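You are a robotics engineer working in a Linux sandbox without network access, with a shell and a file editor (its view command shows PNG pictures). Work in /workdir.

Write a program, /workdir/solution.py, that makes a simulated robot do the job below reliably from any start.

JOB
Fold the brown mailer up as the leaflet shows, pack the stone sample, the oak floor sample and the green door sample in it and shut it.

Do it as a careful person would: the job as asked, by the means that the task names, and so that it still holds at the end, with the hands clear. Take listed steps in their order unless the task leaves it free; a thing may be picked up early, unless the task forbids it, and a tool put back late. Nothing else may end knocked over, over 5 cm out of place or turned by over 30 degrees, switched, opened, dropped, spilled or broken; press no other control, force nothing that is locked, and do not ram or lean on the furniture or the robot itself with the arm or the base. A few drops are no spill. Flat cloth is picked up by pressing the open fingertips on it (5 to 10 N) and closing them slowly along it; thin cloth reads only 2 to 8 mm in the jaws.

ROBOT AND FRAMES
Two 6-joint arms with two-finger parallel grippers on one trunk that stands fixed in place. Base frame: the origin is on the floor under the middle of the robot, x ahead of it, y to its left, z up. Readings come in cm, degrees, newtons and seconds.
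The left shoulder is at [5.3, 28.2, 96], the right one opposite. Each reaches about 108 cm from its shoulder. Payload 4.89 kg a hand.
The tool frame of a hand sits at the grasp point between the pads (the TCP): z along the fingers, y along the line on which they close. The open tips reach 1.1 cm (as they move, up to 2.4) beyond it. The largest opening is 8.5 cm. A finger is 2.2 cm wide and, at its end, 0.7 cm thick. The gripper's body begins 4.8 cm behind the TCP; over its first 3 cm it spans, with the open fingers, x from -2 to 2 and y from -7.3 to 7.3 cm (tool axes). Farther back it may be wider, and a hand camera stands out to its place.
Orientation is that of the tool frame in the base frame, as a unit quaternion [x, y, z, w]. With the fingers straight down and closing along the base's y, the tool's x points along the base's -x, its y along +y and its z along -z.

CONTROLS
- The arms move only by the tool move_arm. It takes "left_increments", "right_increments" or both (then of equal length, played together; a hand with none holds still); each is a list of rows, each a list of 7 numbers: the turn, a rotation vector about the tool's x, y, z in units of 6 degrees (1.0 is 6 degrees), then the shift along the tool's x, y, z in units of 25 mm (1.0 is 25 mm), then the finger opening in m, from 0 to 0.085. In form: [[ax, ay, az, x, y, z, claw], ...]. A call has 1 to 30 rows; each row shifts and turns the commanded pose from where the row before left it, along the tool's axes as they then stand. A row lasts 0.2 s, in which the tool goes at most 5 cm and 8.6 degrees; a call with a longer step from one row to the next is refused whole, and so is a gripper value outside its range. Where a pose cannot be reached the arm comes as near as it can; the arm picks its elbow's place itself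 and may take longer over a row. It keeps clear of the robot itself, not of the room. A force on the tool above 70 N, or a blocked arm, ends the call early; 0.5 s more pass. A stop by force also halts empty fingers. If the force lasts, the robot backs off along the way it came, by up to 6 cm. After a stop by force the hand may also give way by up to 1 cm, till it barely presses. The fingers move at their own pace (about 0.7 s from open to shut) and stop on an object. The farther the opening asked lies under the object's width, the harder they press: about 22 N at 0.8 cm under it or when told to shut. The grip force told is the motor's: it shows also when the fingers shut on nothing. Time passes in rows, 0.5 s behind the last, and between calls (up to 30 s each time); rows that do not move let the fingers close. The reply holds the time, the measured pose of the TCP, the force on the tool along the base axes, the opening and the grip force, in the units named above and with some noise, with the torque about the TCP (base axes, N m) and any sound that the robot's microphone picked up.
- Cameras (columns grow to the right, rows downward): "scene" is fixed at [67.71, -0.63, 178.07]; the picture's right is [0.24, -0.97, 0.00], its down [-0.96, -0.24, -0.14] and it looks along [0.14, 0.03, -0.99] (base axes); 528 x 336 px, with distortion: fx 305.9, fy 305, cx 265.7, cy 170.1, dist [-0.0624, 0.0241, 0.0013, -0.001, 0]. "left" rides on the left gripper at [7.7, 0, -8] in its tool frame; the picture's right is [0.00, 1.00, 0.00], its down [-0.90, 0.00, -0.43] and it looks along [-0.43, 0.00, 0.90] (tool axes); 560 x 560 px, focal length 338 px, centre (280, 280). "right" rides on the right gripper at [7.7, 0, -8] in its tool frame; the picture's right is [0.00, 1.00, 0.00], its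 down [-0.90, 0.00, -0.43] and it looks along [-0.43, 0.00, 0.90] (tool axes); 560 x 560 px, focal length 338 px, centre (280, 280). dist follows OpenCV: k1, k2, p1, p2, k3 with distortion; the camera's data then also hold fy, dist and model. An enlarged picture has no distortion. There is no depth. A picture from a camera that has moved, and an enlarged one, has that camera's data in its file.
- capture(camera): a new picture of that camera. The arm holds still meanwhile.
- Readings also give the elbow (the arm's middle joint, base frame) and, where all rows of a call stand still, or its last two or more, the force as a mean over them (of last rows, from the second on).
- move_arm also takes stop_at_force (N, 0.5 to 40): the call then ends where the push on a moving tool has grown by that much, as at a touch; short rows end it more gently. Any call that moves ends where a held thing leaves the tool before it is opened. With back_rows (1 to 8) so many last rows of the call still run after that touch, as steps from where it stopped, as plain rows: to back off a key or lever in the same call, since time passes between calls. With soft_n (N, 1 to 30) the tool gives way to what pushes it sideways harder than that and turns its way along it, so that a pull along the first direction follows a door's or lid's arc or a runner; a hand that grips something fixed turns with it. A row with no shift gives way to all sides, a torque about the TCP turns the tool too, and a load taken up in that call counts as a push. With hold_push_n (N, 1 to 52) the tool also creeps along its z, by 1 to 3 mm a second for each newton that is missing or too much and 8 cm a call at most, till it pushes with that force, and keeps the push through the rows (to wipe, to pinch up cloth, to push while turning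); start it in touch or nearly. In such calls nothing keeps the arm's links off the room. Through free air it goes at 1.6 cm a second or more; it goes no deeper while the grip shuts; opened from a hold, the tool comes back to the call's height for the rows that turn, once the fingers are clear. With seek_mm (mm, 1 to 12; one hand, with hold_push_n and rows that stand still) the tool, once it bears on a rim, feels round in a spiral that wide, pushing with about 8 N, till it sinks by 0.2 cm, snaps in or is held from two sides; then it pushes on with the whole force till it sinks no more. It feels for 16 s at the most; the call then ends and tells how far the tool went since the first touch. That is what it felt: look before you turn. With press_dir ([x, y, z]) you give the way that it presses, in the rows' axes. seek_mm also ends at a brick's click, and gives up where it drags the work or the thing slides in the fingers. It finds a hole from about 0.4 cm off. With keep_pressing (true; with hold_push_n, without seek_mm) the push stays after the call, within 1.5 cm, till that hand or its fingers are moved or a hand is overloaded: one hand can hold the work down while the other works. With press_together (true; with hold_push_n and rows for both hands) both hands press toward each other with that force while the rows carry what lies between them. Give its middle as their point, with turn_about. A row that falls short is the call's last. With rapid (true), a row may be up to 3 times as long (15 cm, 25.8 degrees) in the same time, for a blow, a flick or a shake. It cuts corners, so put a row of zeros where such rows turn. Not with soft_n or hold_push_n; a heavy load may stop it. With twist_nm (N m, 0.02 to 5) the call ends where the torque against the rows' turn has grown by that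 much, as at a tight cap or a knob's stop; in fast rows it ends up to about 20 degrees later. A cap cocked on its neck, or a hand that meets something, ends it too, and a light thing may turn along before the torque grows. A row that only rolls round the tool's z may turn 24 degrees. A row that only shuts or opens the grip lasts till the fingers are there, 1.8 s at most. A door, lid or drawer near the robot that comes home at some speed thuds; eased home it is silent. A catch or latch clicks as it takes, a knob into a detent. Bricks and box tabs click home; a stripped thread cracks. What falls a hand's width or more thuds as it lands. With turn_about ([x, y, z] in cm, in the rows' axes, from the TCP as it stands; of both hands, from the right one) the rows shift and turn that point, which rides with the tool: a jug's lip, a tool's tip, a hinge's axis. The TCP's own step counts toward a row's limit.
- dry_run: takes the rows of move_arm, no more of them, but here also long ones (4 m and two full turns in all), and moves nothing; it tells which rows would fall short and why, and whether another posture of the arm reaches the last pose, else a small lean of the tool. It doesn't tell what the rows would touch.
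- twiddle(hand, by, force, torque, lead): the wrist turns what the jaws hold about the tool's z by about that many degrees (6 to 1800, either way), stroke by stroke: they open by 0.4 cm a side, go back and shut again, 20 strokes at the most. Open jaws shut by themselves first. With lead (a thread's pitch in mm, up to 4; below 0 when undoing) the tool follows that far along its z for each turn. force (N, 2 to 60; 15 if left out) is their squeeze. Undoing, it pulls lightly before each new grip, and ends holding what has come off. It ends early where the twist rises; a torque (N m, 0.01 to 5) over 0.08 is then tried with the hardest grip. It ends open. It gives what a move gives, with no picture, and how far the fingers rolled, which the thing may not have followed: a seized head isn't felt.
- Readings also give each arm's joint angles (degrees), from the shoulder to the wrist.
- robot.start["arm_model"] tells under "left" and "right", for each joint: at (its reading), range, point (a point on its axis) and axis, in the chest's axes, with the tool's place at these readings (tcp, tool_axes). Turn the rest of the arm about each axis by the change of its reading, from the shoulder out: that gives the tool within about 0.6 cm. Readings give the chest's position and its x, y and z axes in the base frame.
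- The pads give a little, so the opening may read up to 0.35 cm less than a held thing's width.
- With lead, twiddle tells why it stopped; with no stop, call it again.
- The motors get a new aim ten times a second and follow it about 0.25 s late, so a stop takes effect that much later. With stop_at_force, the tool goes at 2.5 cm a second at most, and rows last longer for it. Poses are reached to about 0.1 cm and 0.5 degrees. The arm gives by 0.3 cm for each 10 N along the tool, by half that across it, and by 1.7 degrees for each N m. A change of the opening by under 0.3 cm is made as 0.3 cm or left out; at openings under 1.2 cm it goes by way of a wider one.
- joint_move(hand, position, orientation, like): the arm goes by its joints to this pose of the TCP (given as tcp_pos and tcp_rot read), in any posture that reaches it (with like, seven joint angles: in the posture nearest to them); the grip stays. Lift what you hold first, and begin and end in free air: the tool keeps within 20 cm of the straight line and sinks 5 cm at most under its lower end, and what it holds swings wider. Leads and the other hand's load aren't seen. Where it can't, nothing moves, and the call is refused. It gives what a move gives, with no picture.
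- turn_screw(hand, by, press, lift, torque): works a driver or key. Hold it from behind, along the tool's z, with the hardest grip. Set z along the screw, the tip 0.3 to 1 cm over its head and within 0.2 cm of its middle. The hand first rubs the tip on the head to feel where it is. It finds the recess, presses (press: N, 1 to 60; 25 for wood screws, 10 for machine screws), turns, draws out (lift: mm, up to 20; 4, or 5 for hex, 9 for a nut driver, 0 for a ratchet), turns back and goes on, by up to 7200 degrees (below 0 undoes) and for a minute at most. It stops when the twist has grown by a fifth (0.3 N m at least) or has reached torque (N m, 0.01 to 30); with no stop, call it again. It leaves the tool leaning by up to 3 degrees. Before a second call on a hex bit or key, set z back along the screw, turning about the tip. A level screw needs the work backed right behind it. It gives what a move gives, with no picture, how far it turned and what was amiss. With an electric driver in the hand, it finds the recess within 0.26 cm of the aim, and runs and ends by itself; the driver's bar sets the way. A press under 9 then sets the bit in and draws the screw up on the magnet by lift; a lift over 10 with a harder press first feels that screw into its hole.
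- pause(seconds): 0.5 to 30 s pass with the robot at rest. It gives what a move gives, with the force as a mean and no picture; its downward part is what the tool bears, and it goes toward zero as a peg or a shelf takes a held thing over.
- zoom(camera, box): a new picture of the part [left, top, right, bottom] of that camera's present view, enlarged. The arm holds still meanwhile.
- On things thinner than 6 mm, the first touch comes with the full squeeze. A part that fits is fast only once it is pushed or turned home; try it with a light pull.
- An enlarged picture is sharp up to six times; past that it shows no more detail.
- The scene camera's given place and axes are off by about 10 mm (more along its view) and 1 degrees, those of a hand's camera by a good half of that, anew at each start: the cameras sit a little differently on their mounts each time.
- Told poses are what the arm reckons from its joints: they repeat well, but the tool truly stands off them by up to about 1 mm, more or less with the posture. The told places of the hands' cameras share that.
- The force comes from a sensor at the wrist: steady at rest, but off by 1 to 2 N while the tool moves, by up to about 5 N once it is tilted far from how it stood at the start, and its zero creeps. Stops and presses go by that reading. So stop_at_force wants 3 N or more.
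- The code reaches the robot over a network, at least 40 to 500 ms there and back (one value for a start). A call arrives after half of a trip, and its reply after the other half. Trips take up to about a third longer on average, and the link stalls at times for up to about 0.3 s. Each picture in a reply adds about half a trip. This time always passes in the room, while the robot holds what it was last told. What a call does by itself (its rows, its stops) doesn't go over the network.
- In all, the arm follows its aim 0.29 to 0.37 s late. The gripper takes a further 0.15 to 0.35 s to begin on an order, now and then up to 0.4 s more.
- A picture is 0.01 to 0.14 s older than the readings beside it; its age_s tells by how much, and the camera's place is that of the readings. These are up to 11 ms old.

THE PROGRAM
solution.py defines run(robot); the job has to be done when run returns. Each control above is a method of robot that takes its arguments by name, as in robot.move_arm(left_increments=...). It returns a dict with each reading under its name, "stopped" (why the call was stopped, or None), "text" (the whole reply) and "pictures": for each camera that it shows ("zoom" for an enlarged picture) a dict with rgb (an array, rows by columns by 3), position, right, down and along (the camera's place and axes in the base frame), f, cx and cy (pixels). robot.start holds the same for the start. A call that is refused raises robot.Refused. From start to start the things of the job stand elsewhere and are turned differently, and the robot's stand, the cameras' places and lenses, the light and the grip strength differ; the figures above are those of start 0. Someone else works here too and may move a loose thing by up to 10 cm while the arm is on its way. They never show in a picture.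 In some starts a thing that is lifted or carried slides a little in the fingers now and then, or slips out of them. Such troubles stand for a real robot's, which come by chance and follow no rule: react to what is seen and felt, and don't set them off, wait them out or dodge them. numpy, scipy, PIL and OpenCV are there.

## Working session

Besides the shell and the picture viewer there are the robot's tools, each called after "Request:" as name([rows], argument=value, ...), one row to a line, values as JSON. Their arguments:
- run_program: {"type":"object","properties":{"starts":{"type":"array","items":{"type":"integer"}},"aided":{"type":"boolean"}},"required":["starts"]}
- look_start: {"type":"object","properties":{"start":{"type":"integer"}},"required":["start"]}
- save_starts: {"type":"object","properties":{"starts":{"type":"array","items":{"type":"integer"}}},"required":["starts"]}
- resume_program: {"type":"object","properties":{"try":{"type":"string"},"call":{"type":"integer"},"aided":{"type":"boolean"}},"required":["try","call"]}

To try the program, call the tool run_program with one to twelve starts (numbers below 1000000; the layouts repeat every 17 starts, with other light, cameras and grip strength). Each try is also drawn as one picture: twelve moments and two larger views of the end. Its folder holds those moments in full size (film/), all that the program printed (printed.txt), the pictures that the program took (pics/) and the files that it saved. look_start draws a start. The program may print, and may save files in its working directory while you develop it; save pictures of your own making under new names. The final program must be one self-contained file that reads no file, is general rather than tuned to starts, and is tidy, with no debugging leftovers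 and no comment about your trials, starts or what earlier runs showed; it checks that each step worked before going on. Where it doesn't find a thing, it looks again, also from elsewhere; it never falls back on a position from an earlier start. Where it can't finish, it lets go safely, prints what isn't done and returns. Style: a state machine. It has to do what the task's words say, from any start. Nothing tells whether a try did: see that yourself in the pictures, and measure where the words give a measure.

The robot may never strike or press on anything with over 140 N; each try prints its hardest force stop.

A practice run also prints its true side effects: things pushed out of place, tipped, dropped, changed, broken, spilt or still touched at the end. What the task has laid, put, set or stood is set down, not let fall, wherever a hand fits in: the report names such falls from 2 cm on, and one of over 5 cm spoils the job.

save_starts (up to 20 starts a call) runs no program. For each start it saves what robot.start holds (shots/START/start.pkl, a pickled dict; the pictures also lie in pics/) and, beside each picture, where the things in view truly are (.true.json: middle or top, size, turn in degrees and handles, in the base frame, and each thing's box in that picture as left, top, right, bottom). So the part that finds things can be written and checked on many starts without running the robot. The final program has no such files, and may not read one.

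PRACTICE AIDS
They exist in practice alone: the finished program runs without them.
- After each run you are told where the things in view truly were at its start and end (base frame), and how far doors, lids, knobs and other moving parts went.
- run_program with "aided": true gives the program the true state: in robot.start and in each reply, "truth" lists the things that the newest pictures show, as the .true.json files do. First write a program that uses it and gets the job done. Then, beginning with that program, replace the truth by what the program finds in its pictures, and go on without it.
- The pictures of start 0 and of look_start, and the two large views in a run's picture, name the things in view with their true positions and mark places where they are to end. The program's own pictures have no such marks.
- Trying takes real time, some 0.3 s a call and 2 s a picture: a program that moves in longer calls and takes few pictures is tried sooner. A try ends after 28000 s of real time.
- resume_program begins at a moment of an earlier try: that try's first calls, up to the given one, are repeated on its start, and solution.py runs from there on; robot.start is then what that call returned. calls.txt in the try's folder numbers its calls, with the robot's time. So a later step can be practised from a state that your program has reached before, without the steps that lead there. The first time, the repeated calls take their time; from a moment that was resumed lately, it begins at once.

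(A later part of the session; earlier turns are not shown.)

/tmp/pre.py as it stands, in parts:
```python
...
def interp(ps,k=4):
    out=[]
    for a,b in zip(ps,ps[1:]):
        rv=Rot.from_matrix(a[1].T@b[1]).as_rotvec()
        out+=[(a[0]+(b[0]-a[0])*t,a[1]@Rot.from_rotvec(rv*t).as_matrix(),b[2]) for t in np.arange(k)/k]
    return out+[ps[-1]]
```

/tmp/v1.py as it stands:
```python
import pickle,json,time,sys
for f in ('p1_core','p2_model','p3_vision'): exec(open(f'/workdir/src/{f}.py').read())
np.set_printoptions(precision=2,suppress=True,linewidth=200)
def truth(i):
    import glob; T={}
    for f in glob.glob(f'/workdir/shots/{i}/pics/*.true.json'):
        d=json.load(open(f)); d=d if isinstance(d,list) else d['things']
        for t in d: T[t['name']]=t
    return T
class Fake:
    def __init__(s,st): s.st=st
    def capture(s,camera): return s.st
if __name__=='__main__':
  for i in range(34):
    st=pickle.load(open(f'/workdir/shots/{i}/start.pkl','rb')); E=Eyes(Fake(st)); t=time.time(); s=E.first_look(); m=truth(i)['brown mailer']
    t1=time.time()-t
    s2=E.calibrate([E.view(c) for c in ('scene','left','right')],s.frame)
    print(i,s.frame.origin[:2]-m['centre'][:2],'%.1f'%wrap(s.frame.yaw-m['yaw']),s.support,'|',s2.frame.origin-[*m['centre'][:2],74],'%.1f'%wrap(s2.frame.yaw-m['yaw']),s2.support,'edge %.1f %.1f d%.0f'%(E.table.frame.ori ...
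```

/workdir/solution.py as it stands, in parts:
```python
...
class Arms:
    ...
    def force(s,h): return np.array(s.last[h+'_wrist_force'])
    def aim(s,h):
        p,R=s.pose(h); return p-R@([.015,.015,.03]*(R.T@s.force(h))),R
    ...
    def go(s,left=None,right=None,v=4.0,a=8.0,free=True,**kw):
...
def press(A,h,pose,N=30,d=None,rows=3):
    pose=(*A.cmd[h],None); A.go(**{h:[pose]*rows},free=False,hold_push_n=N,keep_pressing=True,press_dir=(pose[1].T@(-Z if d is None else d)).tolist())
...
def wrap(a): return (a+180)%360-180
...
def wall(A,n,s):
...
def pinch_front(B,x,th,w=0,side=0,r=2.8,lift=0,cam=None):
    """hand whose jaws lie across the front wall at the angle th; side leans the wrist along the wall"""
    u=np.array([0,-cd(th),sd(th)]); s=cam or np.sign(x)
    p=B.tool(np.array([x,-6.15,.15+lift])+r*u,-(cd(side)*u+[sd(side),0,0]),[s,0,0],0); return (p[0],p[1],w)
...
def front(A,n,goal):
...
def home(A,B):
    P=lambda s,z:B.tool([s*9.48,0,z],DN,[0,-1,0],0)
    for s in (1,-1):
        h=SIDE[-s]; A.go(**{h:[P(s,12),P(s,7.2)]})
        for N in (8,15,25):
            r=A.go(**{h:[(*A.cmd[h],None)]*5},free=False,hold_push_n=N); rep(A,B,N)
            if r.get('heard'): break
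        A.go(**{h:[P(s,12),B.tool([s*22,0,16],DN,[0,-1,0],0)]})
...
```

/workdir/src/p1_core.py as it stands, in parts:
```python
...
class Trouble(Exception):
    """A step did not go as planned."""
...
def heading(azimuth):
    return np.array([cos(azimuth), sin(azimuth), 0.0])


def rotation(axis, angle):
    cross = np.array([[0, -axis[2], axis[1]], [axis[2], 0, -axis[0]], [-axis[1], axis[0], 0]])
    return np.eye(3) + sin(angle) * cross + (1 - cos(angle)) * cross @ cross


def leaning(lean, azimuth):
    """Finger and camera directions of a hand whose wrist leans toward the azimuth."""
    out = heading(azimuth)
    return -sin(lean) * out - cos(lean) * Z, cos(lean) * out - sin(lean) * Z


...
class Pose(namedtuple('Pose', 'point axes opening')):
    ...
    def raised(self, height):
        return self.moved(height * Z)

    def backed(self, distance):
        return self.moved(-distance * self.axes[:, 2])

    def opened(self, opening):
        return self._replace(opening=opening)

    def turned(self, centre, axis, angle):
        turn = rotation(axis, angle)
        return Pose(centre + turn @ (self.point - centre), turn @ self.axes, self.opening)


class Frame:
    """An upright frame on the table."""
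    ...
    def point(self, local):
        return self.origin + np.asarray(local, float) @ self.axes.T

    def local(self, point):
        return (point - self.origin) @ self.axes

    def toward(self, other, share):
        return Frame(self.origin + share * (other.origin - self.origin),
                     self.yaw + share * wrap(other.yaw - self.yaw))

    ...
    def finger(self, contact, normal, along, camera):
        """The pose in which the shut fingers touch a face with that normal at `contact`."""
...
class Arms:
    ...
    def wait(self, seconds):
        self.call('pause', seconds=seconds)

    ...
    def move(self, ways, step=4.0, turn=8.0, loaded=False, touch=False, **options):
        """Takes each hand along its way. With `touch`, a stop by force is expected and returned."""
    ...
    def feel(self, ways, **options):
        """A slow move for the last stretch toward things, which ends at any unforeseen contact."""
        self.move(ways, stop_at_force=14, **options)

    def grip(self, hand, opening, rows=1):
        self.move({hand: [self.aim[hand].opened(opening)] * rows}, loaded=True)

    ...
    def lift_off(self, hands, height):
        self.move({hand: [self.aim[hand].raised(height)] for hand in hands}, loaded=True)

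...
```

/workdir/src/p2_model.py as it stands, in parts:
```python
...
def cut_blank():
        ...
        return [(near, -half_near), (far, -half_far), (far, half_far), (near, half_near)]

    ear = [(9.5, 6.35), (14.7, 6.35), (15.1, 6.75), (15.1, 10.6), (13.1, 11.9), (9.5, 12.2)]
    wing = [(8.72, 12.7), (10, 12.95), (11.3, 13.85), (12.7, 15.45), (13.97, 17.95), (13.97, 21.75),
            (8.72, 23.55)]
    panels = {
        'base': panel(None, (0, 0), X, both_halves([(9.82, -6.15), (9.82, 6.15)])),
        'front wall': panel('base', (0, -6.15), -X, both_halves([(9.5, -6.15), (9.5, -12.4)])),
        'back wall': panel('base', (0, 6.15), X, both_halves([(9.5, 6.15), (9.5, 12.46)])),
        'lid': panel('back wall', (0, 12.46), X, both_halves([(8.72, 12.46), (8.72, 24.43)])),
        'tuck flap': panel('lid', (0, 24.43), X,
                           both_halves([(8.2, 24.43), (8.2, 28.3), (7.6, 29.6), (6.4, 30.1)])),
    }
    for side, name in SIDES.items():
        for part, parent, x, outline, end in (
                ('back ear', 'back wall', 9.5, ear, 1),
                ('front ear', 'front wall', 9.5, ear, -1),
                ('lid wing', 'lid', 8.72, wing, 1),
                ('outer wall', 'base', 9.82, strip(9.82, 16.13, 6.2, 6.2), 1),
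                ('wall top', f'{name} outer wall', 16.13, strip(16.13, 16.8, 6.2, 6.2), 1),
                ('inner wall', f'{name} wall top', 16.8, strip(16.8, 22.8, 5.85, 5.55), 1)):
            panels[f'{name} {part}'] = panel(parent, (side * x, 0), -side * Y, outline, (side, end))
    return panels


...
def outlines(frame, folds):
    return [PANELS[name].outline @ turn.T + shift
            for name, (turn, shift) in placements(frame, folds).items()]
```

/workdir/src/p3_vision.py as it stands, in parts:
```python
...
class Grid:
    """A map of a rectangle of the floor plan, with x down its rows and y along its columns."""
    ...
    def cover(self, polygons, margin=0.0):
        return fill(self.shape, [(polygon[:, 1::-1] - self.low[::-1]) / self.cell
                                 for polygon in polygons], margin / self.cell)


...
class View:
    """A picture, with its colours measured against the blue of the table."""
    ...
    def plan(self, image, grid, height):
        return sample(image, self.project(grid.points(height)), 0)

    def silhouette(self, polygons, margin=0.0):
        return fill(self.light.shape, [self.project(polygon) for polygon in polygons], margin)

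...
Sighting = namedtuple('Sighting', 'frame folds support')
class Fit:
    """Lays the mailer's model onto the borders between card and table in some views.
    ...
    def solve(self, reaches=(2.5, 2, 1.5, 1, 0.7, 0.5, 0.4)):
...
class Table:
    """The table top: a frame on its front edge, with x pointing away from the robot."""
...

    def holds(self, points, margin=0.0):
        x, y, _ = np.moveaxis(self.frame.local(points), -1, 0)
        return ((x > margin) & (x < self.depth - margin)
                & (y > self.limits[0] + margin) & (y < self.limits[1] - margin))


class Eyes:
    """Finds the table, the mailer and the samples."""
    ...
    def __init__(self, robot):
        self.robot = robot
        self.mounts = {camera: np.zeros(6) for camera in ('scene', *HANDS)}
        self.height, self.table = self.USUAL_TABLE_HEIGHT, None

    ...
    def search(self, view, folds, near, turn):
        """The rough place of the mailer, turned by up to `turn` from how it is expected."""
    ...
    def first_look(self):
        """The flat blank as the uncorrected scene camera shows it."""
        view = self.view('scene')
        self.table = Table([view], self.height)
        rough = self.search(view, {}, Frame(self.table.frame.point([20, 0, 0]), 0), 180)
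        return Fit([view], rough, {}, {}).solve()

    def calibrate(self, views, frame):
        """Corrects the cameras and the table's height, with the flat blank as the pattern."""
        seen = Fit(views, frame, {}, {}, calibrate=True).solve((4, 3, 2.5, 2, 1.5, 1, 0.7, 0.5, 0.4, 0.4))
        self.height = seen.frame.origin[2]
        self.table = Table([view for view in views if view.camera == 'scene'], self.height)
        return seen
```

```bash
cd /workdir/src; cat >> p3_vision.py <<'EOF'

    def mailer(self, near, folds, slack, cameras=('scene', *HANDS)):
        """The mailer as it is now, whether or not it still stands where it is expected."""
        self.views = [self.view(camera) for camera in cameras]
        rough = self.search(self.views[0], folds, near, 40)
        sightings = [Fit(self.views, start, folds, slack).solve() for start in (near, rough)]
        return max(sightings, key=lambda seen: seen.support)

    def shows(self, frame, folds, rather_than):
        """The share of card in the newest views where only the first of two shapes has any."""
        card = table = 0
        for view in self.views:
            area = (view.silhouette(outlines(frame, folds)) & view.silhouette([self.table.outline()])
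                    & ~view.silhouette(outlines(frame, rather_than), 4))
            card, table = card + view.card[area].sum(), table + view.table[area].sum()
        return card / (card + table + 30)

    def samples(self, view, mailer):
        """The samples that lie in full view on the table, by name."""
        grid, height = Grid((45, -80), (125, 80), 0.2), self.height + 0.85
        other = np.float32((np.hypot(view.warmth, view.greenness) > 0.27) & (view.light > 0.12)
                           & ~view.silhouette(outlines(mailer.frame, mailer.folds), 2.5))
        mask = (view.plan(other, grid, height) > 0.5) & self.table.holds(grid.points(height), 0.8)
        mask = cv2.morphologyEx(np.uint8(mask), cv2.MORPH_OPEN, np.ones((7, 7), np.uint8))
        found = {}
        for contour in cv2.findContours(mask, cv2.RETR_EXTERNAL, cv2.CHAIN_APPROX_NONE)[0]:
            corners = cv2.boxPoints(cv2.minAreaRect(contour))[:, ::-1] * grid.cell + grid.low
            short, long = sorted(np.diff(corners[:3], axis=0), key=np.linalg.norm)
            width, length = np.linalg.norm(short), np.linalg.norm(long)
            if not (4 < width < 7.2 and 6.5 < length < 11.5
                    and cv2.contourArea(contour) * grid.cell ** 2 > 0.8 * width * length):
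                continue
            corners = np.column_stack([corners, np.full(4, height)])
            name = self.sample_name(view, view.silhouette([corners]))
            if name and abs(length - SAMPLES[name][0] - 0.6) < 1.6:
                found[name] = Frame([*corners.mean(0)[:2], self.height],
                                    wrap(np.degrees(np.arctan2(long[1], long[0])), 180))
        return found

    @staticmethod
    def sample_name(view, area):
        if not area.any():
            return None
        if np.median(view.greenness[area]) > 0.25:
            return 'green door sample'
        if np.median(view.warmth[area]) > 0.72:
            return 'oak floor sample'
        return 'stone sample' if np.median(view.light[area]) > 1.1 else None
EOF
python - <<'EOF'
s=open('p3_vision.py').read()
s=s.replace("""    def holds(self, points, margin=0.0):""","""    def outline(self):
        right, left = self.limits
        return self.frame.point([[0, right, 0], [0, left, 0], [self.depth, left, 0], [self.depth, right, 0]])

    def holds(self, points, margin=0.0):""")
s=s.replace("self.height, self.table = self.USUAL_TABLE_HEIGHT, None","self.height, self.table, self.views = self.USUAL_TABLE_HEIGHT, None, []")
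open('p3_vision.py','w').write(s)
EOF
cat > p4_poses.py <<'EOF'


# ------------------------------------------------------------------------- where the hands must be

def mirrored(side, azimuth):
    return azimuth if side > 0 else 180 - azimuth


def peek(frame, azimuth, distance, height, lean):
    """A hand that stands off toward the azimuth and turns its camera on the frame's origin."""
    return frame.hand(distance * heading(azimuth) + height * Z, *leaning(lean, azimuth))


def upright(frame, tip, camera=-Y, opening=0.0):
    return frame.hand(tip, -Z, camera, opening)


def hold_base(box, height):
    return box.hand([1, -4.5, height], *leaning(36, -90))


def behind_back_wall(box, angle, x, radius, lean, azimuth, gap=0.0):
    """A finger on the outer face of the back wall, or of what lies in line with it."""
    along, normal = np.array([0, cos(angle), sin(angle)]), np.array([0, sin(angle), -cos(angle)])
    contact = np.array([x, BASE_Y, CARD / 2]) + radius * along + (CARD / 2 + gap) * normal
    return box.finger(contact, normal, *leaning(lean, azimuth))


def under_wing(box, angle, gap=0.0):
    return behind_back_wall(box, angle, 11.7, 13.3, 60, 55, gap)


def raising_back_wall(box, angle):
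    return behind_back_wall(box, angle, np.interp(angle, [60, 110], [7.9, 2.5]),
                            np.interp(angle, [90, 130], [4.5, 5.2]),
                            np.interp(angle, [50, 100, 136], [68, 55, 42]), 62)


def creasing_back_wall(box, angle):
    return behind_back_wall(box, angle, 1.5, 5.4, np.interp(angle, [130, 160], [50, 36]), 80)


def pinch_front_wall(box, x, angle, slant=0, lift=0.0):
    """Jaws across the front wall, which stands at the angle; the wrist slants along the wall."""
    along = np.array([0, -cos(angle), sin(angle)])
    return box.hand(np.array([x, -BASE_Y, CARD / 2 + lift]) + 2.8 * along,
                    -(cos(slant) * along + sin(slant) * X), np.sign(x) * X)


def hold_front_wall(box, side, angle=90):
    """The hold that leaves the given side free for the other hand."""
    return pinch_front_wall(box, -6.0 * side, angle, lift=0.05)


def on_ear(box, side, end, angle, gap=0.0):
    """A finger on the outer face of an ear; `end` is +1 at the back wall and -1 at the front."""
    along = np.array([side * cos(angle), -end * sin(angle), 0])
    normal = np.array([side * sin(angle), end * cos(angle), 0])
    root = np.array([9.5 * side, BASE_Y + 0.2, 2.3] if end > 0 else [9.5 * side, -BASE_Y, 2.6])
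    contact = root + 4.2 * along + (CARD / 2 + gap) * normal
    if end < 0:
        return box.finger(contact, normal, leaning(10, mirrored(side, 0))[0], -Y)
    lean = np.interp(angle, [-40, 0, 60, 170], [44, 38, 30, 24])
    azimuth = np.interp(angle, [-60, 0, 60, 120, 170], [12, 5, -15, -45, -70])
    return box.finger(contact, normal, *leaning(lean, mirrored(side, azimuth)))


def beside(box, side, x, z, lean, opening):
    """Jaws that open across a side wall, with the back of the inner fingertip at x and z."""
    half = opening / 2 + PAD_THICKNESS
    return box.hand([side * (x + half * cos(lean)), 0, z - half * sin(lean)],
                    leaning(lean, mirrored(side, 0))[0], -Y, opening)


def under_side_flap(box, side, angle, opening=0.0):
    return beside(box, side, BASE_X + 11 * cos(angle) + CARD / 2 * sin(angle),
                  CARD / 2 + 11 * sin(angle) - CARD / 2 * cos(angle),
                  np.interp(angle, [30, 80], [40, 0]), opening)


def rolling_inner_wall(box, side, angle):
    return beside(box, side, BASE_X - 0.67 * sin(angle / 2) - 4.2 * sin(angle) + CARD / 2 * cos(angle),
                  WALL + CARD / 2 + 0.67 * cos(angle / 2) + 4.2 * cos(angle) + CARD / 2 * sin(angle), 0, 5)


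LID_HINGE = np.array([0, BASE_Y, WALL + CARD / 2])
LID_OPEN, WING_GRIP, WING_SLANT = 108, 7.4, 25


def lid_axes(rise):
    """Directions from the hinge along the lid and out of its inner face; it is shut at rise 0."""
    return np.array([0, -cos(rise), sin(rise)]), np.array([0, -sin(rise), -cos(rise)])


def pinch_wing(box, side, angle):
    along, inward = lid_axes(LID_OPEN)
    out = side * cos(angle) * X + sin(angle) * inward
    return box.hand(LID_HINGE + WING_GRIP * along + side * LID_X * X + 2.2 * out,
                    -(cos(WING_SLANT) * out + sin(WING_SLANT) * along), -along)


def fork_lid(box, side, depth, opening, behind, rise=LID_OPEN):
    """Jaws astride the lid's side edge, `depth` past it, with the rear pad `behind` the lid."""
    along, inward = lid_axes(rise)
    tip = (LID_HINGE + WING_GRIP * along + side * (LID_X - depth) * X
           + (opening / 2 - behind - CARD / 2) * inward)
    return box.hand(tip, -(side * cos(WING_SLANT) * X + sin(WING_SLANT) * along), -along, opening)


def hold_lid(box, side, rise=LID_OPEN):
    return fork_lid(box, side, 3, 2 * CARD, 0, rise).opened(0)


def on_tuck(box, rise, angle, radius, gap=0.0):
    along, inward = lid_axes(rise)
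    normal = sin(angle) * along - cos(angle) * inward
    contact = (LID_HINGE + LID_LENGTH * along + radius * (cos(angle) * along + sin(angle) * inward)
               - 2 * X + (CARD / 2 + gap) * normal)
    return box.finger(contact, normal, *leaning(np.interp(angle, [0, 100], [0, 30]), -90))


def on_lid(box, rise, gap=0.0):
    along, inward = lid_axes(rise)
    return box.finger(LID_HINGE + 10 * along - (CARD / 2 + gap) * inward, -inward, *leaning(20, -90))
EOF
cat > p5_job.py <<'EOF'


# ----------------------------------------------------------------------------------------- the job

def on_both_sides(part, angle):
    return {f'{name} {part}': angle for name in SIDES.values()}


class Job:
    """The state machine. Each state looks, acts, checks and returns the state that comes next."""

    TRIES = 4

    def __init__(self, robot):
        self.arms, self.eyes = Arms(robot), Eyes(robot)
        self.box = None
        self.folds, self.slack = {}, {}
        self.samples, self.packed, self.stack = {}, [], CARD
        self.ears_done, self.sides_done = set(), set()

    def run(self):
        state, failures = self.survey, Counter()
        while state:
            try:
                state = state()
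            except Trouble as trouble:
                print(f'{state.__name__}: {trouble}')
                failures[state.__name__] += 1
                self.let_go()
                if failures[state.__name__] >= self.TRIES:
                    return

    def let_go(self):
        raise SystemExit

    # -- looking

    def rest_pose(self, hand):
        side = 1 if hand == 'left' else -1
        return peek(Frame(self.eyes.table.frame.point([8, 0, 0]), 0), 108 * side, 32.5, 36, 32)

    def rest(self, *hands):
        self.arms.move({hand: [self.rest_pose(hand)] for hand in hands or HANDS}, step=5, turn=8.5)

    def expect(self, folds, slack=10):
        self.folds.update(folds)
        for name in folds:
            self.slack[name] = slack

    def look(self):
        """Finds the mailer anew, from the hands' places of rest."""
        self.rest()
        seen = self.eyes.mailer(self.box, self.folds, self.slack)
        if seen.support < 40:
            raise Trouble('the mailer is not to be seen')
        self.box, self.folds = seen.frame, seen.folds
        return seen

    # -- places on the table

    def on_table(self, x, y, yaw=0):
        table = self.eyes.table.frame
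        return Frame(table.point([x, y, 0]), table.yaw + yaw)

    def edge_place(self):
        """Where one end of both long walls juts out over the table's edge."""
        return self.on_table(5.2, 1, 180)

    def turning_place(self, yaw):
        return Frame(self.on_table(11, -5).origin - rotation(Z, yaw) @ BLANK_MIDDLE, yaw)

    def work_place(self):
        """Where the front wall faces the robot and both hands get to every side."""
        return self.on_table(max(6.8, 67 - self.eyes.table.frame.origin[0]), 3, -90)

    # -- states

    def survey(self):
        arms, eyes = self.arms, self.eyes
        arms.move({hand: [arms.pose(hand).raised(6).opened(0)] for hand in HANDS})
        self.box = eyes.first_look().frame
        x, y, _ = eyes.table.frame.local(self.box.point(BLANK_MIDDLE))
        middle, views = self.on_table(min(x, 14), np.clip(y, -6, 6)), []
        for left, right in ((170, -65), (65, -170)):
            arms.move({'left': [peek(middle, left, 14, 30, 5)], 'right': [peek(middle, right, 14, 30, 5)]})
            views += [eyes.view(hand) for hand in HANDS]
        self.rest()
        views += [eyes.view(camera) for camera in ('scene', *HANDS)]
        seen = eyes.calibrate(views, self.box)
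        if seen.support < 500:
            raise Trouble('the blank is not clearly seen')
        self.box = seen.frame
        return self.clear_table

    def find_sample(self, name):
        """Looks from above, then from each side in turn."""
        mailer = Sighting(self.box, self.folds, 0)
        self.samples.pop(name, None)
        self.samples.update(self.eyes.samples(self.eyes.view('scene'), mailer))
        for x, y in ((8, 36), (8, -36), (22, 28), (22, -28), (-4, 44), (-4, -44), (6, 12), (6, -12)):
            if name in self.samples:
                return self.samples[name]
            hand = 'left' if y > 0 else 'right'
            self.arms.move({hand: [self.on_table(x, y).hand(38 * Z, *leaning(10, 180), 8.5)]})
            self.samples.update(self.eyes.samples(self.eyes.view(hand), mailer))
            self.rest(hand)
        if name not in self.samples:
            raise Trouble(f'the {name} is not to be seen')
        return self.samples[name]

    def swept_area(self):
        """The map of where the blank and the fingers will pass close over the table."""
        edge, work = self.edge_place(), self.work_place()
        first, turn = self.turning_place(self.box.yaw), wrap(edge.yaw - self.box.yaw)
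        shares, polygons = np.linspace(0, 1, 15), []
        for share in shares:
            for frame in (self.box.toward(first, share), self.turning_place(self.box.yaw + share * turn),
                          self.turning_place(edge.yaw).toward(edge, share)):
                polygons += outlines(frame, {})
            polygons += outlines(edge.toward(work, share), {'back wall': 90})
        polygons.append(work.point([[-28, -7, 0], [28, -7, 0], [28, 7, 0], [-28, 7, 0]]))
        return polygons

    def clear_table(self):
        """Sets aside the samples that lie in the blank's way."""
        grid = Table.GRID
        for name in SAMPLES:
            self.find_sample(name) if name not in self.samples else None
        swept = self.swept_area()
        for name in SAMPLES:
            place = self.samples[name]
            length, width, _ = SAMPLES[name]
            outline = place.point(np.array([[-1, -1, 0], [1, -1, 0], [1, 1, 0], [-1, 1, 0]]) * [length / 2, width / 2, 0])
            if not (grid.cover(swept, 2) & grid.cover([outline])).any():
                continue
            points = grid.points(self.eyes.height)
            free = ~grid.cover(swept, 8.5) & self.eyes.table.holds(points, 8) & (points[..., 0] < 86)
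            free &= (points[..., 1] * place.origin[1] > 0) & (np.abs(points[..., 1]) < 52)
            for other in self.samples.keys() - {name}:
                free &= np.linalg.norm(points - self.samples[other].origin, axis=-1) > 13.5
            if not free.any():
                raise Trouble(f'there is no room for the {name}')
            spot = Frame(min(points[free], key=lambda point: np.linalg.norm(point - place.origin)), 0)
            hand = self.pick(name)
            self.arms.move({hand: [self.over_sample(spot, 4.5, 0)]}, step=3)
            self.set_down(hand, spot, 0)
            self.samples[name] = spot
            self.rest(hand)
        return self.align

    @staticmethod
    def over_sample(place, height, opening):
        return upright(place, height * Z, -X, 5).opened(opening)

    def pick(self, name):
        """Takes a sample across its width and lifts it a little. Returns the hand."""
        arms, place = self.arms, self.samples[name]
        hand = 'left' if place.origin[1] > 0 else 'right'
        for _ in range(3):
            if not arms.reaches(hand, self.over_sample(place, 12, 0)):
                place = self.draw_near(name, hand)
                continue
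            arms.move({hand: [self.over_sample(place, 24, 8.5), self.over_sample(place, 12, 8.5)]})
            seen = self.eyes.samples(self.eyes.view(hand), Sighting(self.box, self.folds, 0)).get(name)
            if seen is None:
                arms.move({hand: [self.over_sample(place, 24, 8.5)]})
                self.rest(hand)
                self.find_sample(name)
                raise Trouble(f'the {name} is not where it was')
            moved = np.linalg.norm(seen.origin - place.origin)
            place = self.samples[name] = Frame(seen.origin, place.yaw + wrap(seen.yaw - place.yaw, 180))
            if moved < 2.5:
                break
        arms.move({hand: [self.over_sample(place, 3.2, 7.6)]}, step=3)
        arms.feel({hand: [self.over_sample(place, 0.45, 7.6)]})
        arms.grip(hand, 0)
        if not 4.4 < arms.width(hand) < 5.4:
            raise Trouble(f'the {name} was missed')
        arms.move({hand: [self.over_sample(place, 4.5, 0)]}, step=2)
        return hand

    def draw_near(self, name, hand):
        """Presses a slanted finger on a far sample and draws it toward the robot."""
        arms, place = self.arms, Frame(self.samples[name].origin, 0)
        top = place.hand(SAMPLES[name][2] * Z + [0.6, 0, 0.9], *leaning(33, 180))
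        arms.move({hand: [top.raised(14).moved(-10 * X), top.raised(3), top]}, step=3)
        arms.press([hand], 6)
        arms.move({hand: [arms.aim[hand].moved((88 - place.origin[0]) * X)]}, step=1.2, loaded=True)
        arms.lift_off([hand], 12)
        self.rest(hand)
        return self.find_sample(name)

    def set_down(self, hand, place, level):
        """Lowers the held sample until it bears and lets go. Returns the height of its underside."""
        arms = self.arms
        arms.feel({hand: [self.over_sample(place, level + 1.2, 0)]})
        if not arms.move({hand: [self.over_sample(place, level - 0.6, 0)]}, step=0.3, touch=True,
                         stop_at_force=4):
            raise Trouble('the sample found nothing to rest on')
        height = arms.tip(hand)[2] - self.eyes.height - 0.45
        arms.move({hand: [arms.pose(hand).opened(6.6)] * 3})
        arms.move({hand: [arms.aim[hand].raised(13 - height)]})
        return height

    def align(self):
        """Slides and turns the blank under two fingers until it lies at the table's edge."""
        goal = self.edge_place()
        for _ in range(10):
            box = self.look().frame
            turn = wrap(goal.yaw - box.yaw)
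            off = goal.local(box.origin)
            if abs(turn) < 3.5 and abs(off[0]) < 0.45 and abs(off[1]) < 2.5:
                return self.back_wall
            target = goal if abs(turn) < 20 else self.turning_place(box.yaw)
            shift = target.point(BLANK_MIDDLE) - box.point(BLANK_MIDDLE)
            self.slide(shift, 0 if np.linalg.norm(shift) > (9 if target is goal else 4) else turn)
        raise Trouble('the blank does not come to lie at the edge')

    def slide(self, shift, turn):
        arms, middle = self.arms, self.box.point(BLANK_MIDDLE)
        sweep = np.clip(1.25 * turn + 2 * np.sign(turn), -60, 60)
        spread = (0, 11) if turn else (-4.5, 9.8)
        spread = (max(spread[0], 3 - self.eyes.table.frame.local(middle + shift)[0]), spread[1])

        def fingers(shares, height):
            frames = [Frame(middle + 1.05 * share * shift, sweep * (share - 0.5)) for share in shares]
            return {hand: [upright(frame, [spread[0], side * spread[1], height], -X) for frame in frames]
                    for hand, side in (('left', 1), ('right', -1))}

        arms.move(fingers([0], 18), step=5)
        arms.move(fingers([0], 3))
        arms.feel(fingers([0], 0.7))
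        arms.press(HANDS, 18)
        arms.move(fingers(np.linspace(0, 1, 7)[1:], 0.7), step=1.2, loaded=True, hold_push_n=18)
        arms.lift_off(HANDS, 12)
        yaw = self.box.yaw + sweep / 1.25
        self.box = Frame(middle + shift - rotation(Z, yaw) @ BLANK_MIDDLE, yaw)

    def back_wall(self):
        """Lifts the lid by its jutting wing and creases the back wall far enough to stay upright."""
        arms, box = self.arms, self.box
        below = box.hand([15, 24.5, -2], *leaning(40, 65))
        arms.move({'left': [hold_base(box, 14), hold_base(box, 3)], 'right': [below.raised(14), below.raised(7)]})
        arms.feel({'left': [hold_base(box, 0.7)]})
        arms.press(['left'], 35)
        arms.move({'right': [below, under_wing(box, 0, 0.8)]}, step=3)
        arms.move({'right': [under_wing(box, angle) for angle in range(0, 136, 15)]}, step=2)
        arms.wait(1.5)
        arms.move({'right': [under_wing(box, angle) for angle in (110, 85, 60, 42)]}, step=3)
        arms.move({'right': [behind_back_wall(box, 45, 7.9, 9, 62, 62), raising_back_wall(box, 55)]}, step=2)
        arms.move({'right': [raising_back_wall(box, angle) for angle in (60, 75, 90, 105, 120, 132)]}, step=1.5)
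        for angle in (135, 145, 155, 163, 170, 176):
            arms.move({'right': [creasing_back_wall(box, angle)]}, step=0.8, turn=5, loaded=True)
            if np.linalg.norm(arms.force('right')) > 40:
                break
        arms.wait(4)
        arms.move({'right': [creasing_back_wall(box, angle) for angle in (160, 140, 120)]
                   + [raising_back_wall(box, angle) for angle in (100, 85, 70)]}, step=1, loaded=True)
        arms.move({'right': [box.hand([5, 21, 10], *leaning(25, 75)), box.hand([5, 26, 26], *leaning(25, 75))]})
        arms.lift_off(['left'], 9)
        arms.move({'left': [box.hand([2, -16, 24], *leaning(30, -90))]})
        self.expect({'back wall': 90, 'lid': -15})
        self.expect(on_both_sides('back ear', -40), 25)
        self.expect({'tuck flap': 0, **on_both_sides('lid wing', 0)}, 6)
        self.look()
        return self.front_wall

    def front_wall(self):
        """Folds the front wall up by its jutting end and carries the mailer by it to the work place."""
        arms, box, work = self.arms, self.box, self.work_place()

        def pinch(frame, angle, lift=0.2):
            return pinch_front_wall(frame, 7.9, angle, 22, lift)

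        if self.eyes.table.frame.local(box.point([7.9, -9, 0]))[0] > -1.9:
            raise Trouble('the front wall does not jut out')
        astride = pinch(box, 12, -0.9).opened(4)
        arms.move({'left': [box.hand([6, -16, 14], *leaning(45, -75), 4), astride.backed(5.5).raised(9),
                            astride.backed(5.5)]})
        arms.feel({'left': [astride]})
        arms.move({'left': [pinch(box, 12, 0.1)]})
        arms.wait(0.6)
        self.confirm_card('left')
        arms.move({'left': [pinch(box, angle) for angle in (25, 40, 55, 70, 90)]}, turn=6)
        arms.move({'left': [pinch(box.toward(work, share), 90) for share in np.linspace(0, 1, 10)[1:]]},
                  step=2, turn=6)
        self.box = work
        arms.move({'left': [pinch(work, 110)] * 8})
        loose = pinch(work, 62, 0.1)
        arms.move({'left': [pinch(work, 90, 0.1), loose] + [loose.opened(4)] * 4 + [loose.opened(4).backed(9)]})
        self.expect({'front wall': 58})
        self.expect(on_both_sides('front ear', 0), 6)
        return self.ears

    def confirm_card(self, hand, layers=1):
        if abs(self.arms.width(hand) - layers * CARD) > 0.12 + 0.1 * layers:
            raise Trouble(f'the {hand} hand does not hold the card')

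    def take_front_wall(self, side):
        arms, hand = self.arms, SIDES[-side]
        astride = hold_front_wall(self.box, side, np.clip(self.folds['front wall'], 45, 90)).opened(5)
        arms.move({hand: [astride.backed(11), astride.backed(4.5)]})
        arms.feel({hand: [astride]})
        arms.grip(hand, 0)
        self.confirm_card(hand)
        arms.move({hand: [hold_front_wall(self.box, side)]}, turn=6)

    def leave_front_wall(self, side):
        angle = 90 if self.sides_done else 65
        hold = hold_front_wall(self.box, side, angle)
        self.arms.move({SIDES[-side]: [hold] + [hold.opened(3.5)] * 4 + [hold.opened(3.5).backed(12)]})

    def ears(self):
        """Folds the two ears of one side right over, so that they stay in."""
        arms, box = self.arms, self.look().frame
        side = 1 if 1 not in self.ears_done else -1
        hand = SIDES[side]
        self.take_front_wall(side)
        for end, first in ((1, -50), (-1, 0)):
            ready, clear = on_ear(box, side, end, first, 2.2), on_ear(box, side, end, 90, 1)
            arms.move({hand: [ready.backed(14), ready.backed(6)]})
            arms.feel({hand: [ready]})
            arms.move({hand: [on_ear(box, side, end, angle) for angle in range(first, 176, 25)]}, step=1.5)
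            arms.wait(2)
            arms.move({hand: [on_ear(box, side, end, 140), on_ear(box, side, end, 110), clear,
                              clear.backed(10)]}, step=3)
        self.rest(hand)
        self.leave_front_wall(side)
        self.expect({f'{hand} back ear': 97, f'{hand} front ear': 97})
        self.ears_done.add(side)
        return self.side_wall if len(self.ears_done) == 2 else self.ears

    def side_wall(self):
        """Raises one side wall, rolls its inner wall over the ears and presses the tabs home."""
        arms, box = self.arms, self.look().frame
        side = 1 if 1 not in self.sides_done else -1
        hand, holder = SIDES[side], SIDES[-side]

        def tipped(angle):
            return hold_front_wall(box, side).turned(box.point([-side * BASE_X, 0, 0]), box.axes[:, 1], -side * angle)

        self.take_front_wall(side)
        outside = beside(box, side, 26, 3.5, 40, 0)
        arms.move({hand: [outside.raised(12), outside], holder: [tipped(0), tipped(12)]})
        arms.move({hand: [under_side_flap(box, side, 22)]}, step=2)
        arms.move({hand: [under_side_flap(box, side, angle) for angle in (35, 50, 60)],
                   holder: [tipped(6), tipped(0)]}, step=2)
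        arms.move({hand: [under_side_flap(box, side, angle, 5) for angle in (60, 60, 70, 80, 90)]}, step=2)
        arms.move({hand: [rolling_inner_wall(box, side, angle) for angle in range(15, 91, 15)]}, step=1)
        arms.move({hand: [beside(box, side, 5, 3.2, 0, 5)]}, step=1)
        for opening, x in ((3.5, 8.5), (2, 9.2), (0, 9.48)):
            arms.move({hand: [upright(box, [side * x, 0, 2.6], opening=opening)] * 3}, step=1)
        self.confirm_card(hand, 3)
        above = upright(box, [side * 9.48, 0, WALL + 1])
        arms.move({hand: [upright(box, [side * 9.48, 0, 2.6], opening=4)] * 4 + [above.raised(2).opened(4)]})
        arms.grip(hand, 0)
        arms.move({hand: [above]}, step=1)
        arms.press([hand], 26, rows=7, keep=False)
        arms.lift_off([hand], 6)
        arms.move({hand: [upright(box, [side * 20, -4, 18])]})
        self.sides_done.add(side)
        self.rest(hand)
        self.leave_front_wall(side)
        self.expect({f'{hand} {part}': 90 for part in ('outer wall', 'wall top', 'inner wall', 'back ear', 'front ear')}, 0.5)
        self.expect({'front wall': 90, 'back wall': 90}, 1.5)
        return self.pack if len(self.sides_done) == 2 else self.side_wall

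    def pack(self):
        """Lays the next sample in the middle of the box, on top of those that are in."""
        arms, box = self.arms, self.look().frame
        name = next(name for name in SAMPLES if name not in self.packed)
        self.find_sample(name)
        hand = self.pick(name)
        side = 1 if hand == 'right' else -1
        place = Frame(box.point([0, 0.5, 0]), box.yaw + 90)
        arms.move({hand: [self.over_sample(Frame(box.point([24 * side, 0, 0]), place.yaw), 9, 0),
                          self.over_sample(place, 9, 0), self.over_sample(place, 7.5, 0)]}, step=3)
        self.stack = self.set_down(hand, place, self.stack) + SAMPLES[name][2]
        arms.move({hand: [upright(box, [18 * side, -5, 18], opening=5)]})
        self.packed.append(name)
        return self.shut if len(self.packed) == len(SAMPLES) else self.pack

    FORK = ((0, 4.1, 0.6), (2, 4.1, 0.5), (2.6, 3, 0.3), (3, 1.6, 0.1))

    def fold_wing(self, side):
        """Bends the held wing forward, then squeezes it flat against the lid and keeps hold."""
        arms, box, hand = self.arms, self.box, SIDES[side]
        arms.move({hand: [pinch_wing(box, side, angle) for angle in range(20, 121, 20)]}, turn=7)
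        arms.wait(1)
        loose = pinch_wing(box, side, 62)
        arms.move({hand: [pinch_wing(box, side, 100), pinch_wing(box, side, 80), loose] + [loose.opened(4)] * 3
                   + [loose.opened(4).backed(6.3), pinch_wing(box, side, 30).opened(4.1).backed(7.8),
                      fork_lid(box, side, -5.5, 4.1, 0.6)]})
        arms.move({hand: [fork_lid(box, side, *self.FORK[0])]}, step=1.5)
        arms.move({hand: [fork_lid(box, side, *stage) for stage in self.FORK[1:]]}, step=0.7)
        arms.move({hand: [hold_lid(box, side)]})
        arms.wait(1.5)
        self.confirm_card(hand, 2.5)

    def shut(self):
        """Folds the wings and the tuck flap and shuts the lid with all three inside the walls."""
        arms, box = self.arms, self.look().frame
        wings = {hand: pinch_wing(box, side, 0) for side, hand in SIDES.items()}
        arms.move({hand: [pose.opened(8.5).backed(9).raised(4), pose.opened(8.5).backed(7), pose.opened(8.5)]
                   for hand, pose in wings.items()})
        arms.move({hand: [pose] for hand, pose in wings.items()})
        for hand in HANDS:
            self.confirm_card(hand)
        self.fold_wing(-1)
        self.fold_wing(1)
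        clear = fork_lid(box, 1, -4, 4.1, 0.6)
        arms.move({'right': [fork_lid(box, 1, *stage) for stage in self.FORK[:0:-1]] + [clear]}, step=1.5)
        arms.move({'right': [upright(box, [20, -2, 26])]})
        arms.move({'left': [hold_lid(box, -1, rise) for rise in range(100, 44, -11)]}, step=1.5)
        arms.move({'right': [on_tuck(box, 45, 0, 4.3, 3).raised(4), on_tuck(box, 45, 0, 4.3, 2)]})
        stages = ((45, 0, 4.3), (45, 25, 4.3), (45, 50, 4.3), (44, 70, 4.3), (42, 92, 4.3), (38, 118, 4.1),
                  (32, 121, 3.9), (27, 122, 3.7), (21, 119, 3.1))
        for part in (stages[:6], stages[6:]):
            arms.move({'right': [on_tuck(box, *stage) for stage in part],
                       'left': [hold_lid(box, -1, stage[0]) for stage in part]}, step=1.2)
        away = on_tuck(box, *stages[-1], 2)
        arms.move({'right': [away, away.raised(5), on_lid(box, 21, 1.5), on_lid(box, 21)]}, step=2)
        arms.move({'left': [fork_lid(box, -1, 3, 1.4, 0.6, 21)] * 3 + [fork_lid(box, -1, -4, 1.4, 0.6, 21)]}, step=1.5)
        arms.move({'right': [on_lid(box, rise) for rise in (12, 4, 0)]}, step=0.7)
        arms.press(['right'], 12, rows=5, keep=False)
        arms.lift_off(['right'], 10)
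        arms.move({'left': [fork_lid(box, -1, -8, 1.4, 0.6, 21).raised(10)]})
        self.expect({'lid': 91, 'tuck flap': 89, **on_both_sides('lid wing', 100)}, 3)
        self.look()
        return None


def run(robot):
    Job(robot).run()
EOF
cat > d_log.py <<'EOF'

# ===== dev hooks =====
import pickle, traceback
np.set_printoptions(precision=2, suppress=True, linewidth=220)
TRUTH={}; SHOTS=[]; LOG=open('log.txt','w'); STATE=['']
def log(*a): print(*a,file=LOG,flush=True)
def note(r):
    for t in r.get('truth') or []: TRUTH[t['name'].replace('brown mailer ','')]=t
    return r
def short(n): return ''.join(w[0].upper() if w in HANDS else w[:2] for w in n.split())
def brief(): return ' '.join(f"{short(n)}={t['now']:.0f}" for n,t in sorted(TRUTH.items()) if abs(t.get('now',0))>2.5)
def _view(self,camera):
    r=note(self.robot.capture(camera=camera)); p=r['pictures'][camera]
    SHOTS.append(dict(state=STATE[0],camera=camera,clock=r.get('clock'),truth=dict(TRUTH),picture={**p,'rgb':cv2.imencode('.png',p['rgb'])[1]}))
    return View(camera,p,self.mounts)
Eyes.view=_view
_call=Arms.call
def call(self,control,**kw):
    _call(self,control,**kw); r=note(self.reading); J=JOB[0]
    where=[f for f in traceback.extract_stack() if f.name in vars(Job)][-1]
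    B=J.box or Frame([0,0,74],0); hs=[h for h in HANDS if h+'_increments' in kw] or HANDS
    m=TRUTH.get('brown mailer'); d=f"box{B.local(np.array(m['centre']))[:2].round(1)}{wrap(m['yaw']-B.yaw):.0f}" if m else ''
    log(f"{r['clock']:.1f} {where.name}:{where.lineno}",*[f"{h[0]}{B.local(self.tip(h)).round(1)} F{(self.force(h)@B.axes).round(0)} w{self.width(h)}" for h in hs],d,brief(),r['stopped'] or '',r.get('heard') or '')
Arms.call=call
_mailer=Eyes.mailer
def mailer(self,near,folds,slack,**kw):
    s=_mailer(self,near,folds,slack,**kw); m=TRUTH.get('brown mailer')
    SHOTS[-1]['look']=(near.origin,near.yaw,dict(folds),dict(slack))
    e=f"err {s.frame.origin[:2]-m['centre'][:2]} {wrap(s.frame.yaw-m['yaw']):.1f}" if m else ''
    log('LOOK',STATE[0],s.frame.origin.round(1),f'{s.frame.yaw:.1f}',e,'n',s.support,*[f"{short(n)}={s.folds[n]:.0f}"+(f"/{TRUTH[n]['now']:.0f}" if n in TRUTH else '') for n in slack if slack[n]>2])
    return s
Eyes.mailer=mailer
_cal=Eyes.calibrate
def cal(self,views,frame):
    s=_cal(self,views,frame); m=TRUTH.get('brown mailer')
    log('CAL',s.frame.origin,s.frame.yaw,s.support,m and (m['centre'],m['yaw']),'edge',self.table.frame.origin,self.table.frame.yaw); return s
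Eyes.calibrate=cal
_sam=Eyes.samples
def sam(self,view,mailer):
    f=_sam(self,view,mailer)
    log('SAMPLES',view.camera,*[f"{n[:3]} {p.origin[:2].round(1)}"+(f" err {p.origin[:2]-TRUTH[n]['centre'][:2]} {wrap(p.yaw-TRUTH[n]['yaw'],180):.0f}" if n in TRUTH else '') for n,p in f.items()]); return f
Eyes.samples=sam
JOB=[None]
def _wrap(name):
    f=getattr(Job,name)
    def g(self):
        STATE[0]=name; log('STATE',name)
        if name==STOP_AT: return None
        try: return f(self)
        except Trouble as t: log('TROUBLE',t); raise
    g.__name__=name; setattr(Job,name,g)
for _n in ('survey','clear_table','align','back_wall','front_wall','ears','side_wall','pack','shut'): _wrap(_n)
STOP_AT=None
def run(robot):
    note(robot.start); JOB[0]=J=Job(robot)
    try: J.run()
    except SystemExit: pass
    finally:
        pickle.dump(dict(shots=SHOTS,mounts=J.eyes.mounts,height=J.eyes.height),open('shots.pkl','wb')); print('END',STATE[0],brief())
EOF
cat > mk.sh <<'EOF'
#!/bin/bash
cd /workdir/src; cat p?_*.py "$@" > ../solution.py; python3 -m py_compile ../solution.py
EOF
chmod +x mk.sh; cat > d_x.py <<'EOF'
_r=Arms.reaches
def reaches(self,hand,pose):
    r=self.robot.dry_run(**{hand+'_increments':[self.row(self.aim[hand],pose)]}); log('DRY',pose.point,{k:v for k,v in r.items() if k not in('truth','pictures')}); return _r(self,hand,pose)
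Arms.reaches=reaches
EOF
./mk.sh d_log.py d_x.py
cat > /tmp/v2.py <<'EOF'
exec(open('/tmp/v1.py').read().split("if __name__")[0])
for i in range(34):
    st=pickle.load(open(f'/workdir/shots/{i}/start.pkl','rb')); E=Eyes(Fake(st)); s=E.first_look(); T=truth(i)
    s2=E.calibrate([E.view(c) for c in ('scene','left','right')],s.frame); t=time.time()
    print(i,*[c[0]+':'+' '.join(f"{n[:3]}{np.linalg.norm(p.origin[:2]-T[n]['centre'][:2]):.1f}/{wrap(p.yaw-T[n]['yaw'],180):.0f}" for n,p in sorted(E.samples(E.view(c),s2).items())) for c in ('scene','left','right')],'%.1f'%(time.time()-t))
EOF
python /tmp/v2.py
```

```text
0 s:gre0.4/-2 oak0.5/0 sto0.4/1 l:gre0.4/1 sto0.6/0 r:oak0.5/-1 0.2
1 s:gre0.5/1 oak0.3/-1 sto0.5/0 l:gre0.5/-0 sto0.7/-0 r: 0.2
2 s:sto0.4/2 l:gre0.4/0 sto0.4/1 r:oak0.4/-0 0.2
3 s:gre0.7/1 oak0.5/1 sto0.5/-2 l:gre0.7/1 sto0.4/-2 r:oak0.5/1 0.2
4 s:gre0.6/-1 oak0.6/-1 sto0.5/-1 l:gre0.7/-0 sto0.5/0 r: 0.2
5 s:gre0.1/-1 oak0.3/-0 sto0.2/-1 l:gre0.2/-0 sto0.3/-1 r:oak0.5/0 0.2
6 s:gre0.3/-0 oak0.5/-0 sto0.3/0 l:gre0.2/-0 sto0.0/0 r: 0.2
7 s:gre0.5/-1 oak0.2/-1 sto0.4/-1 l:gre0.3/-0 r: 0.1
8 s:gre0.5/0 oak0.2/-0 sto0.3/-1 l:gre0.7/-1 sto0.5/0 r: 0.2
9 s:gre0.2/1 oak0.3/-2 sto0.2/1 l:gre0.4/-0 sto0.2/1 r:oak0.4/-2 0.2
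10 s:gre0.4/-1 oak0.7/1 sto0.3/-1 l:sto0.3/-1 r: 0.1
11 s:gre0.7/1 oak0.7/0 sto0.8/-1 l:gre0.9/-2 sto0.7/-1 r: 0.2
12 s:gre0.5/3 l:gre0.5/-0 sto0.5/0 r:oak0.5/0 0.2
13 s:gre0.8/-1 oak0.2/2 sto0.4/3 l:gre0.6/-1 sto0.7/0 r:oak0.2/-0 0.2
14 s:gre0.2/1 oak0.7/1 l:gre0.2/-0 sto0.2/-0 r: 0.2
15 s:gre0.1/4 sto0.3/1 l:gre0.4/1 sto0.1/0 r:oak0.6/-1 0.2
16 s:gre0.5/-2 oak0.7/-1 l:gre0.3/1 sto0.2/0 r: 0.2
17 s:gre0.5/1 sto0.5/0 l:gre0.5/-0 sto0.5/-0 r:oak0.2/-0 0.2
18 s:gre0.2/0 oak0.2/-1 sto0.2/-1 l:gre0.3/1 sto0.5/0 r:oak0.4/-1 0.2
19 s:gre0.4/4 sto0.3/0 l:gre0.2/0 sto0.3/-0 r:oak0.8/-0 0.2
20 s:gre0.3/1 oak0.1/-0 sto0.1/-2 l:gre0.2/0 sto0.0/-2 r:oak0.1/1 0.2
21 s:gre0.4/-1 oak0.4/1 sto0.4/-1 l:gre0.6/-1 sto0.5/0 r:gre1.8/89 oak0.3/0 0.2
22 s:gre0.6/1 oak0.4/0 sto0.4/2 l:gre0.5/-1 sto0.4/-2 r:oak0.6/1 0.2
23 s:gre0.2/1 oak0.5/-1 sto0.1/-1 l:gre0.1/-0 sto0.2/-1 r: 0.2
24 s:gre0.6/1 oak0.5/-1 sto0.6/-1 l:gre0.7/1 r: 0.2
25 s:gre0.8/0 oak0.6/3 sto0.6/0 l:gre0.6/-0 sto0.4/0 r:oak0.6/0 0.2
26 s:gre0.2/1 oak0.2/1 sto0.2/2 l:gre0.1/-0 sto0.2/1 r:oak0.1/-2 0.1
27 s:gre0.8/1 oak0.9/0 sto0.8/0 l:gre0.8/2 sto0.6/1 r:oak1.3/0 0.2
28 s:gre0.4/-0 oak0.4/0 sto0.3/-1 l:gre0.3/-1 r: 0.1
29 s:gre0.3/4 oak0.5/0 sto0.2/4 l:gre0.4/1 r:oak0.4/0 0.1
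30 s:gre0.6/-1 sto0.6/-1 l:gre0.5/-1 sto0.5/-0 r:oak0.9/0 0.2
31 s:gre0.9/2 sto0.9/1 l:sto0.8/0 r:oak0.4/1 0.1
32 s:gre0.4/4 oak0.6/0 sto0.1/-3 l:gre0.5/4 sto0.4/1 r:oak0.3/-0 0.1
33 s:gre0.3/-1 sto0.4/-2 l:gre0.4/1 sto0.6/0 r: 0.2
```

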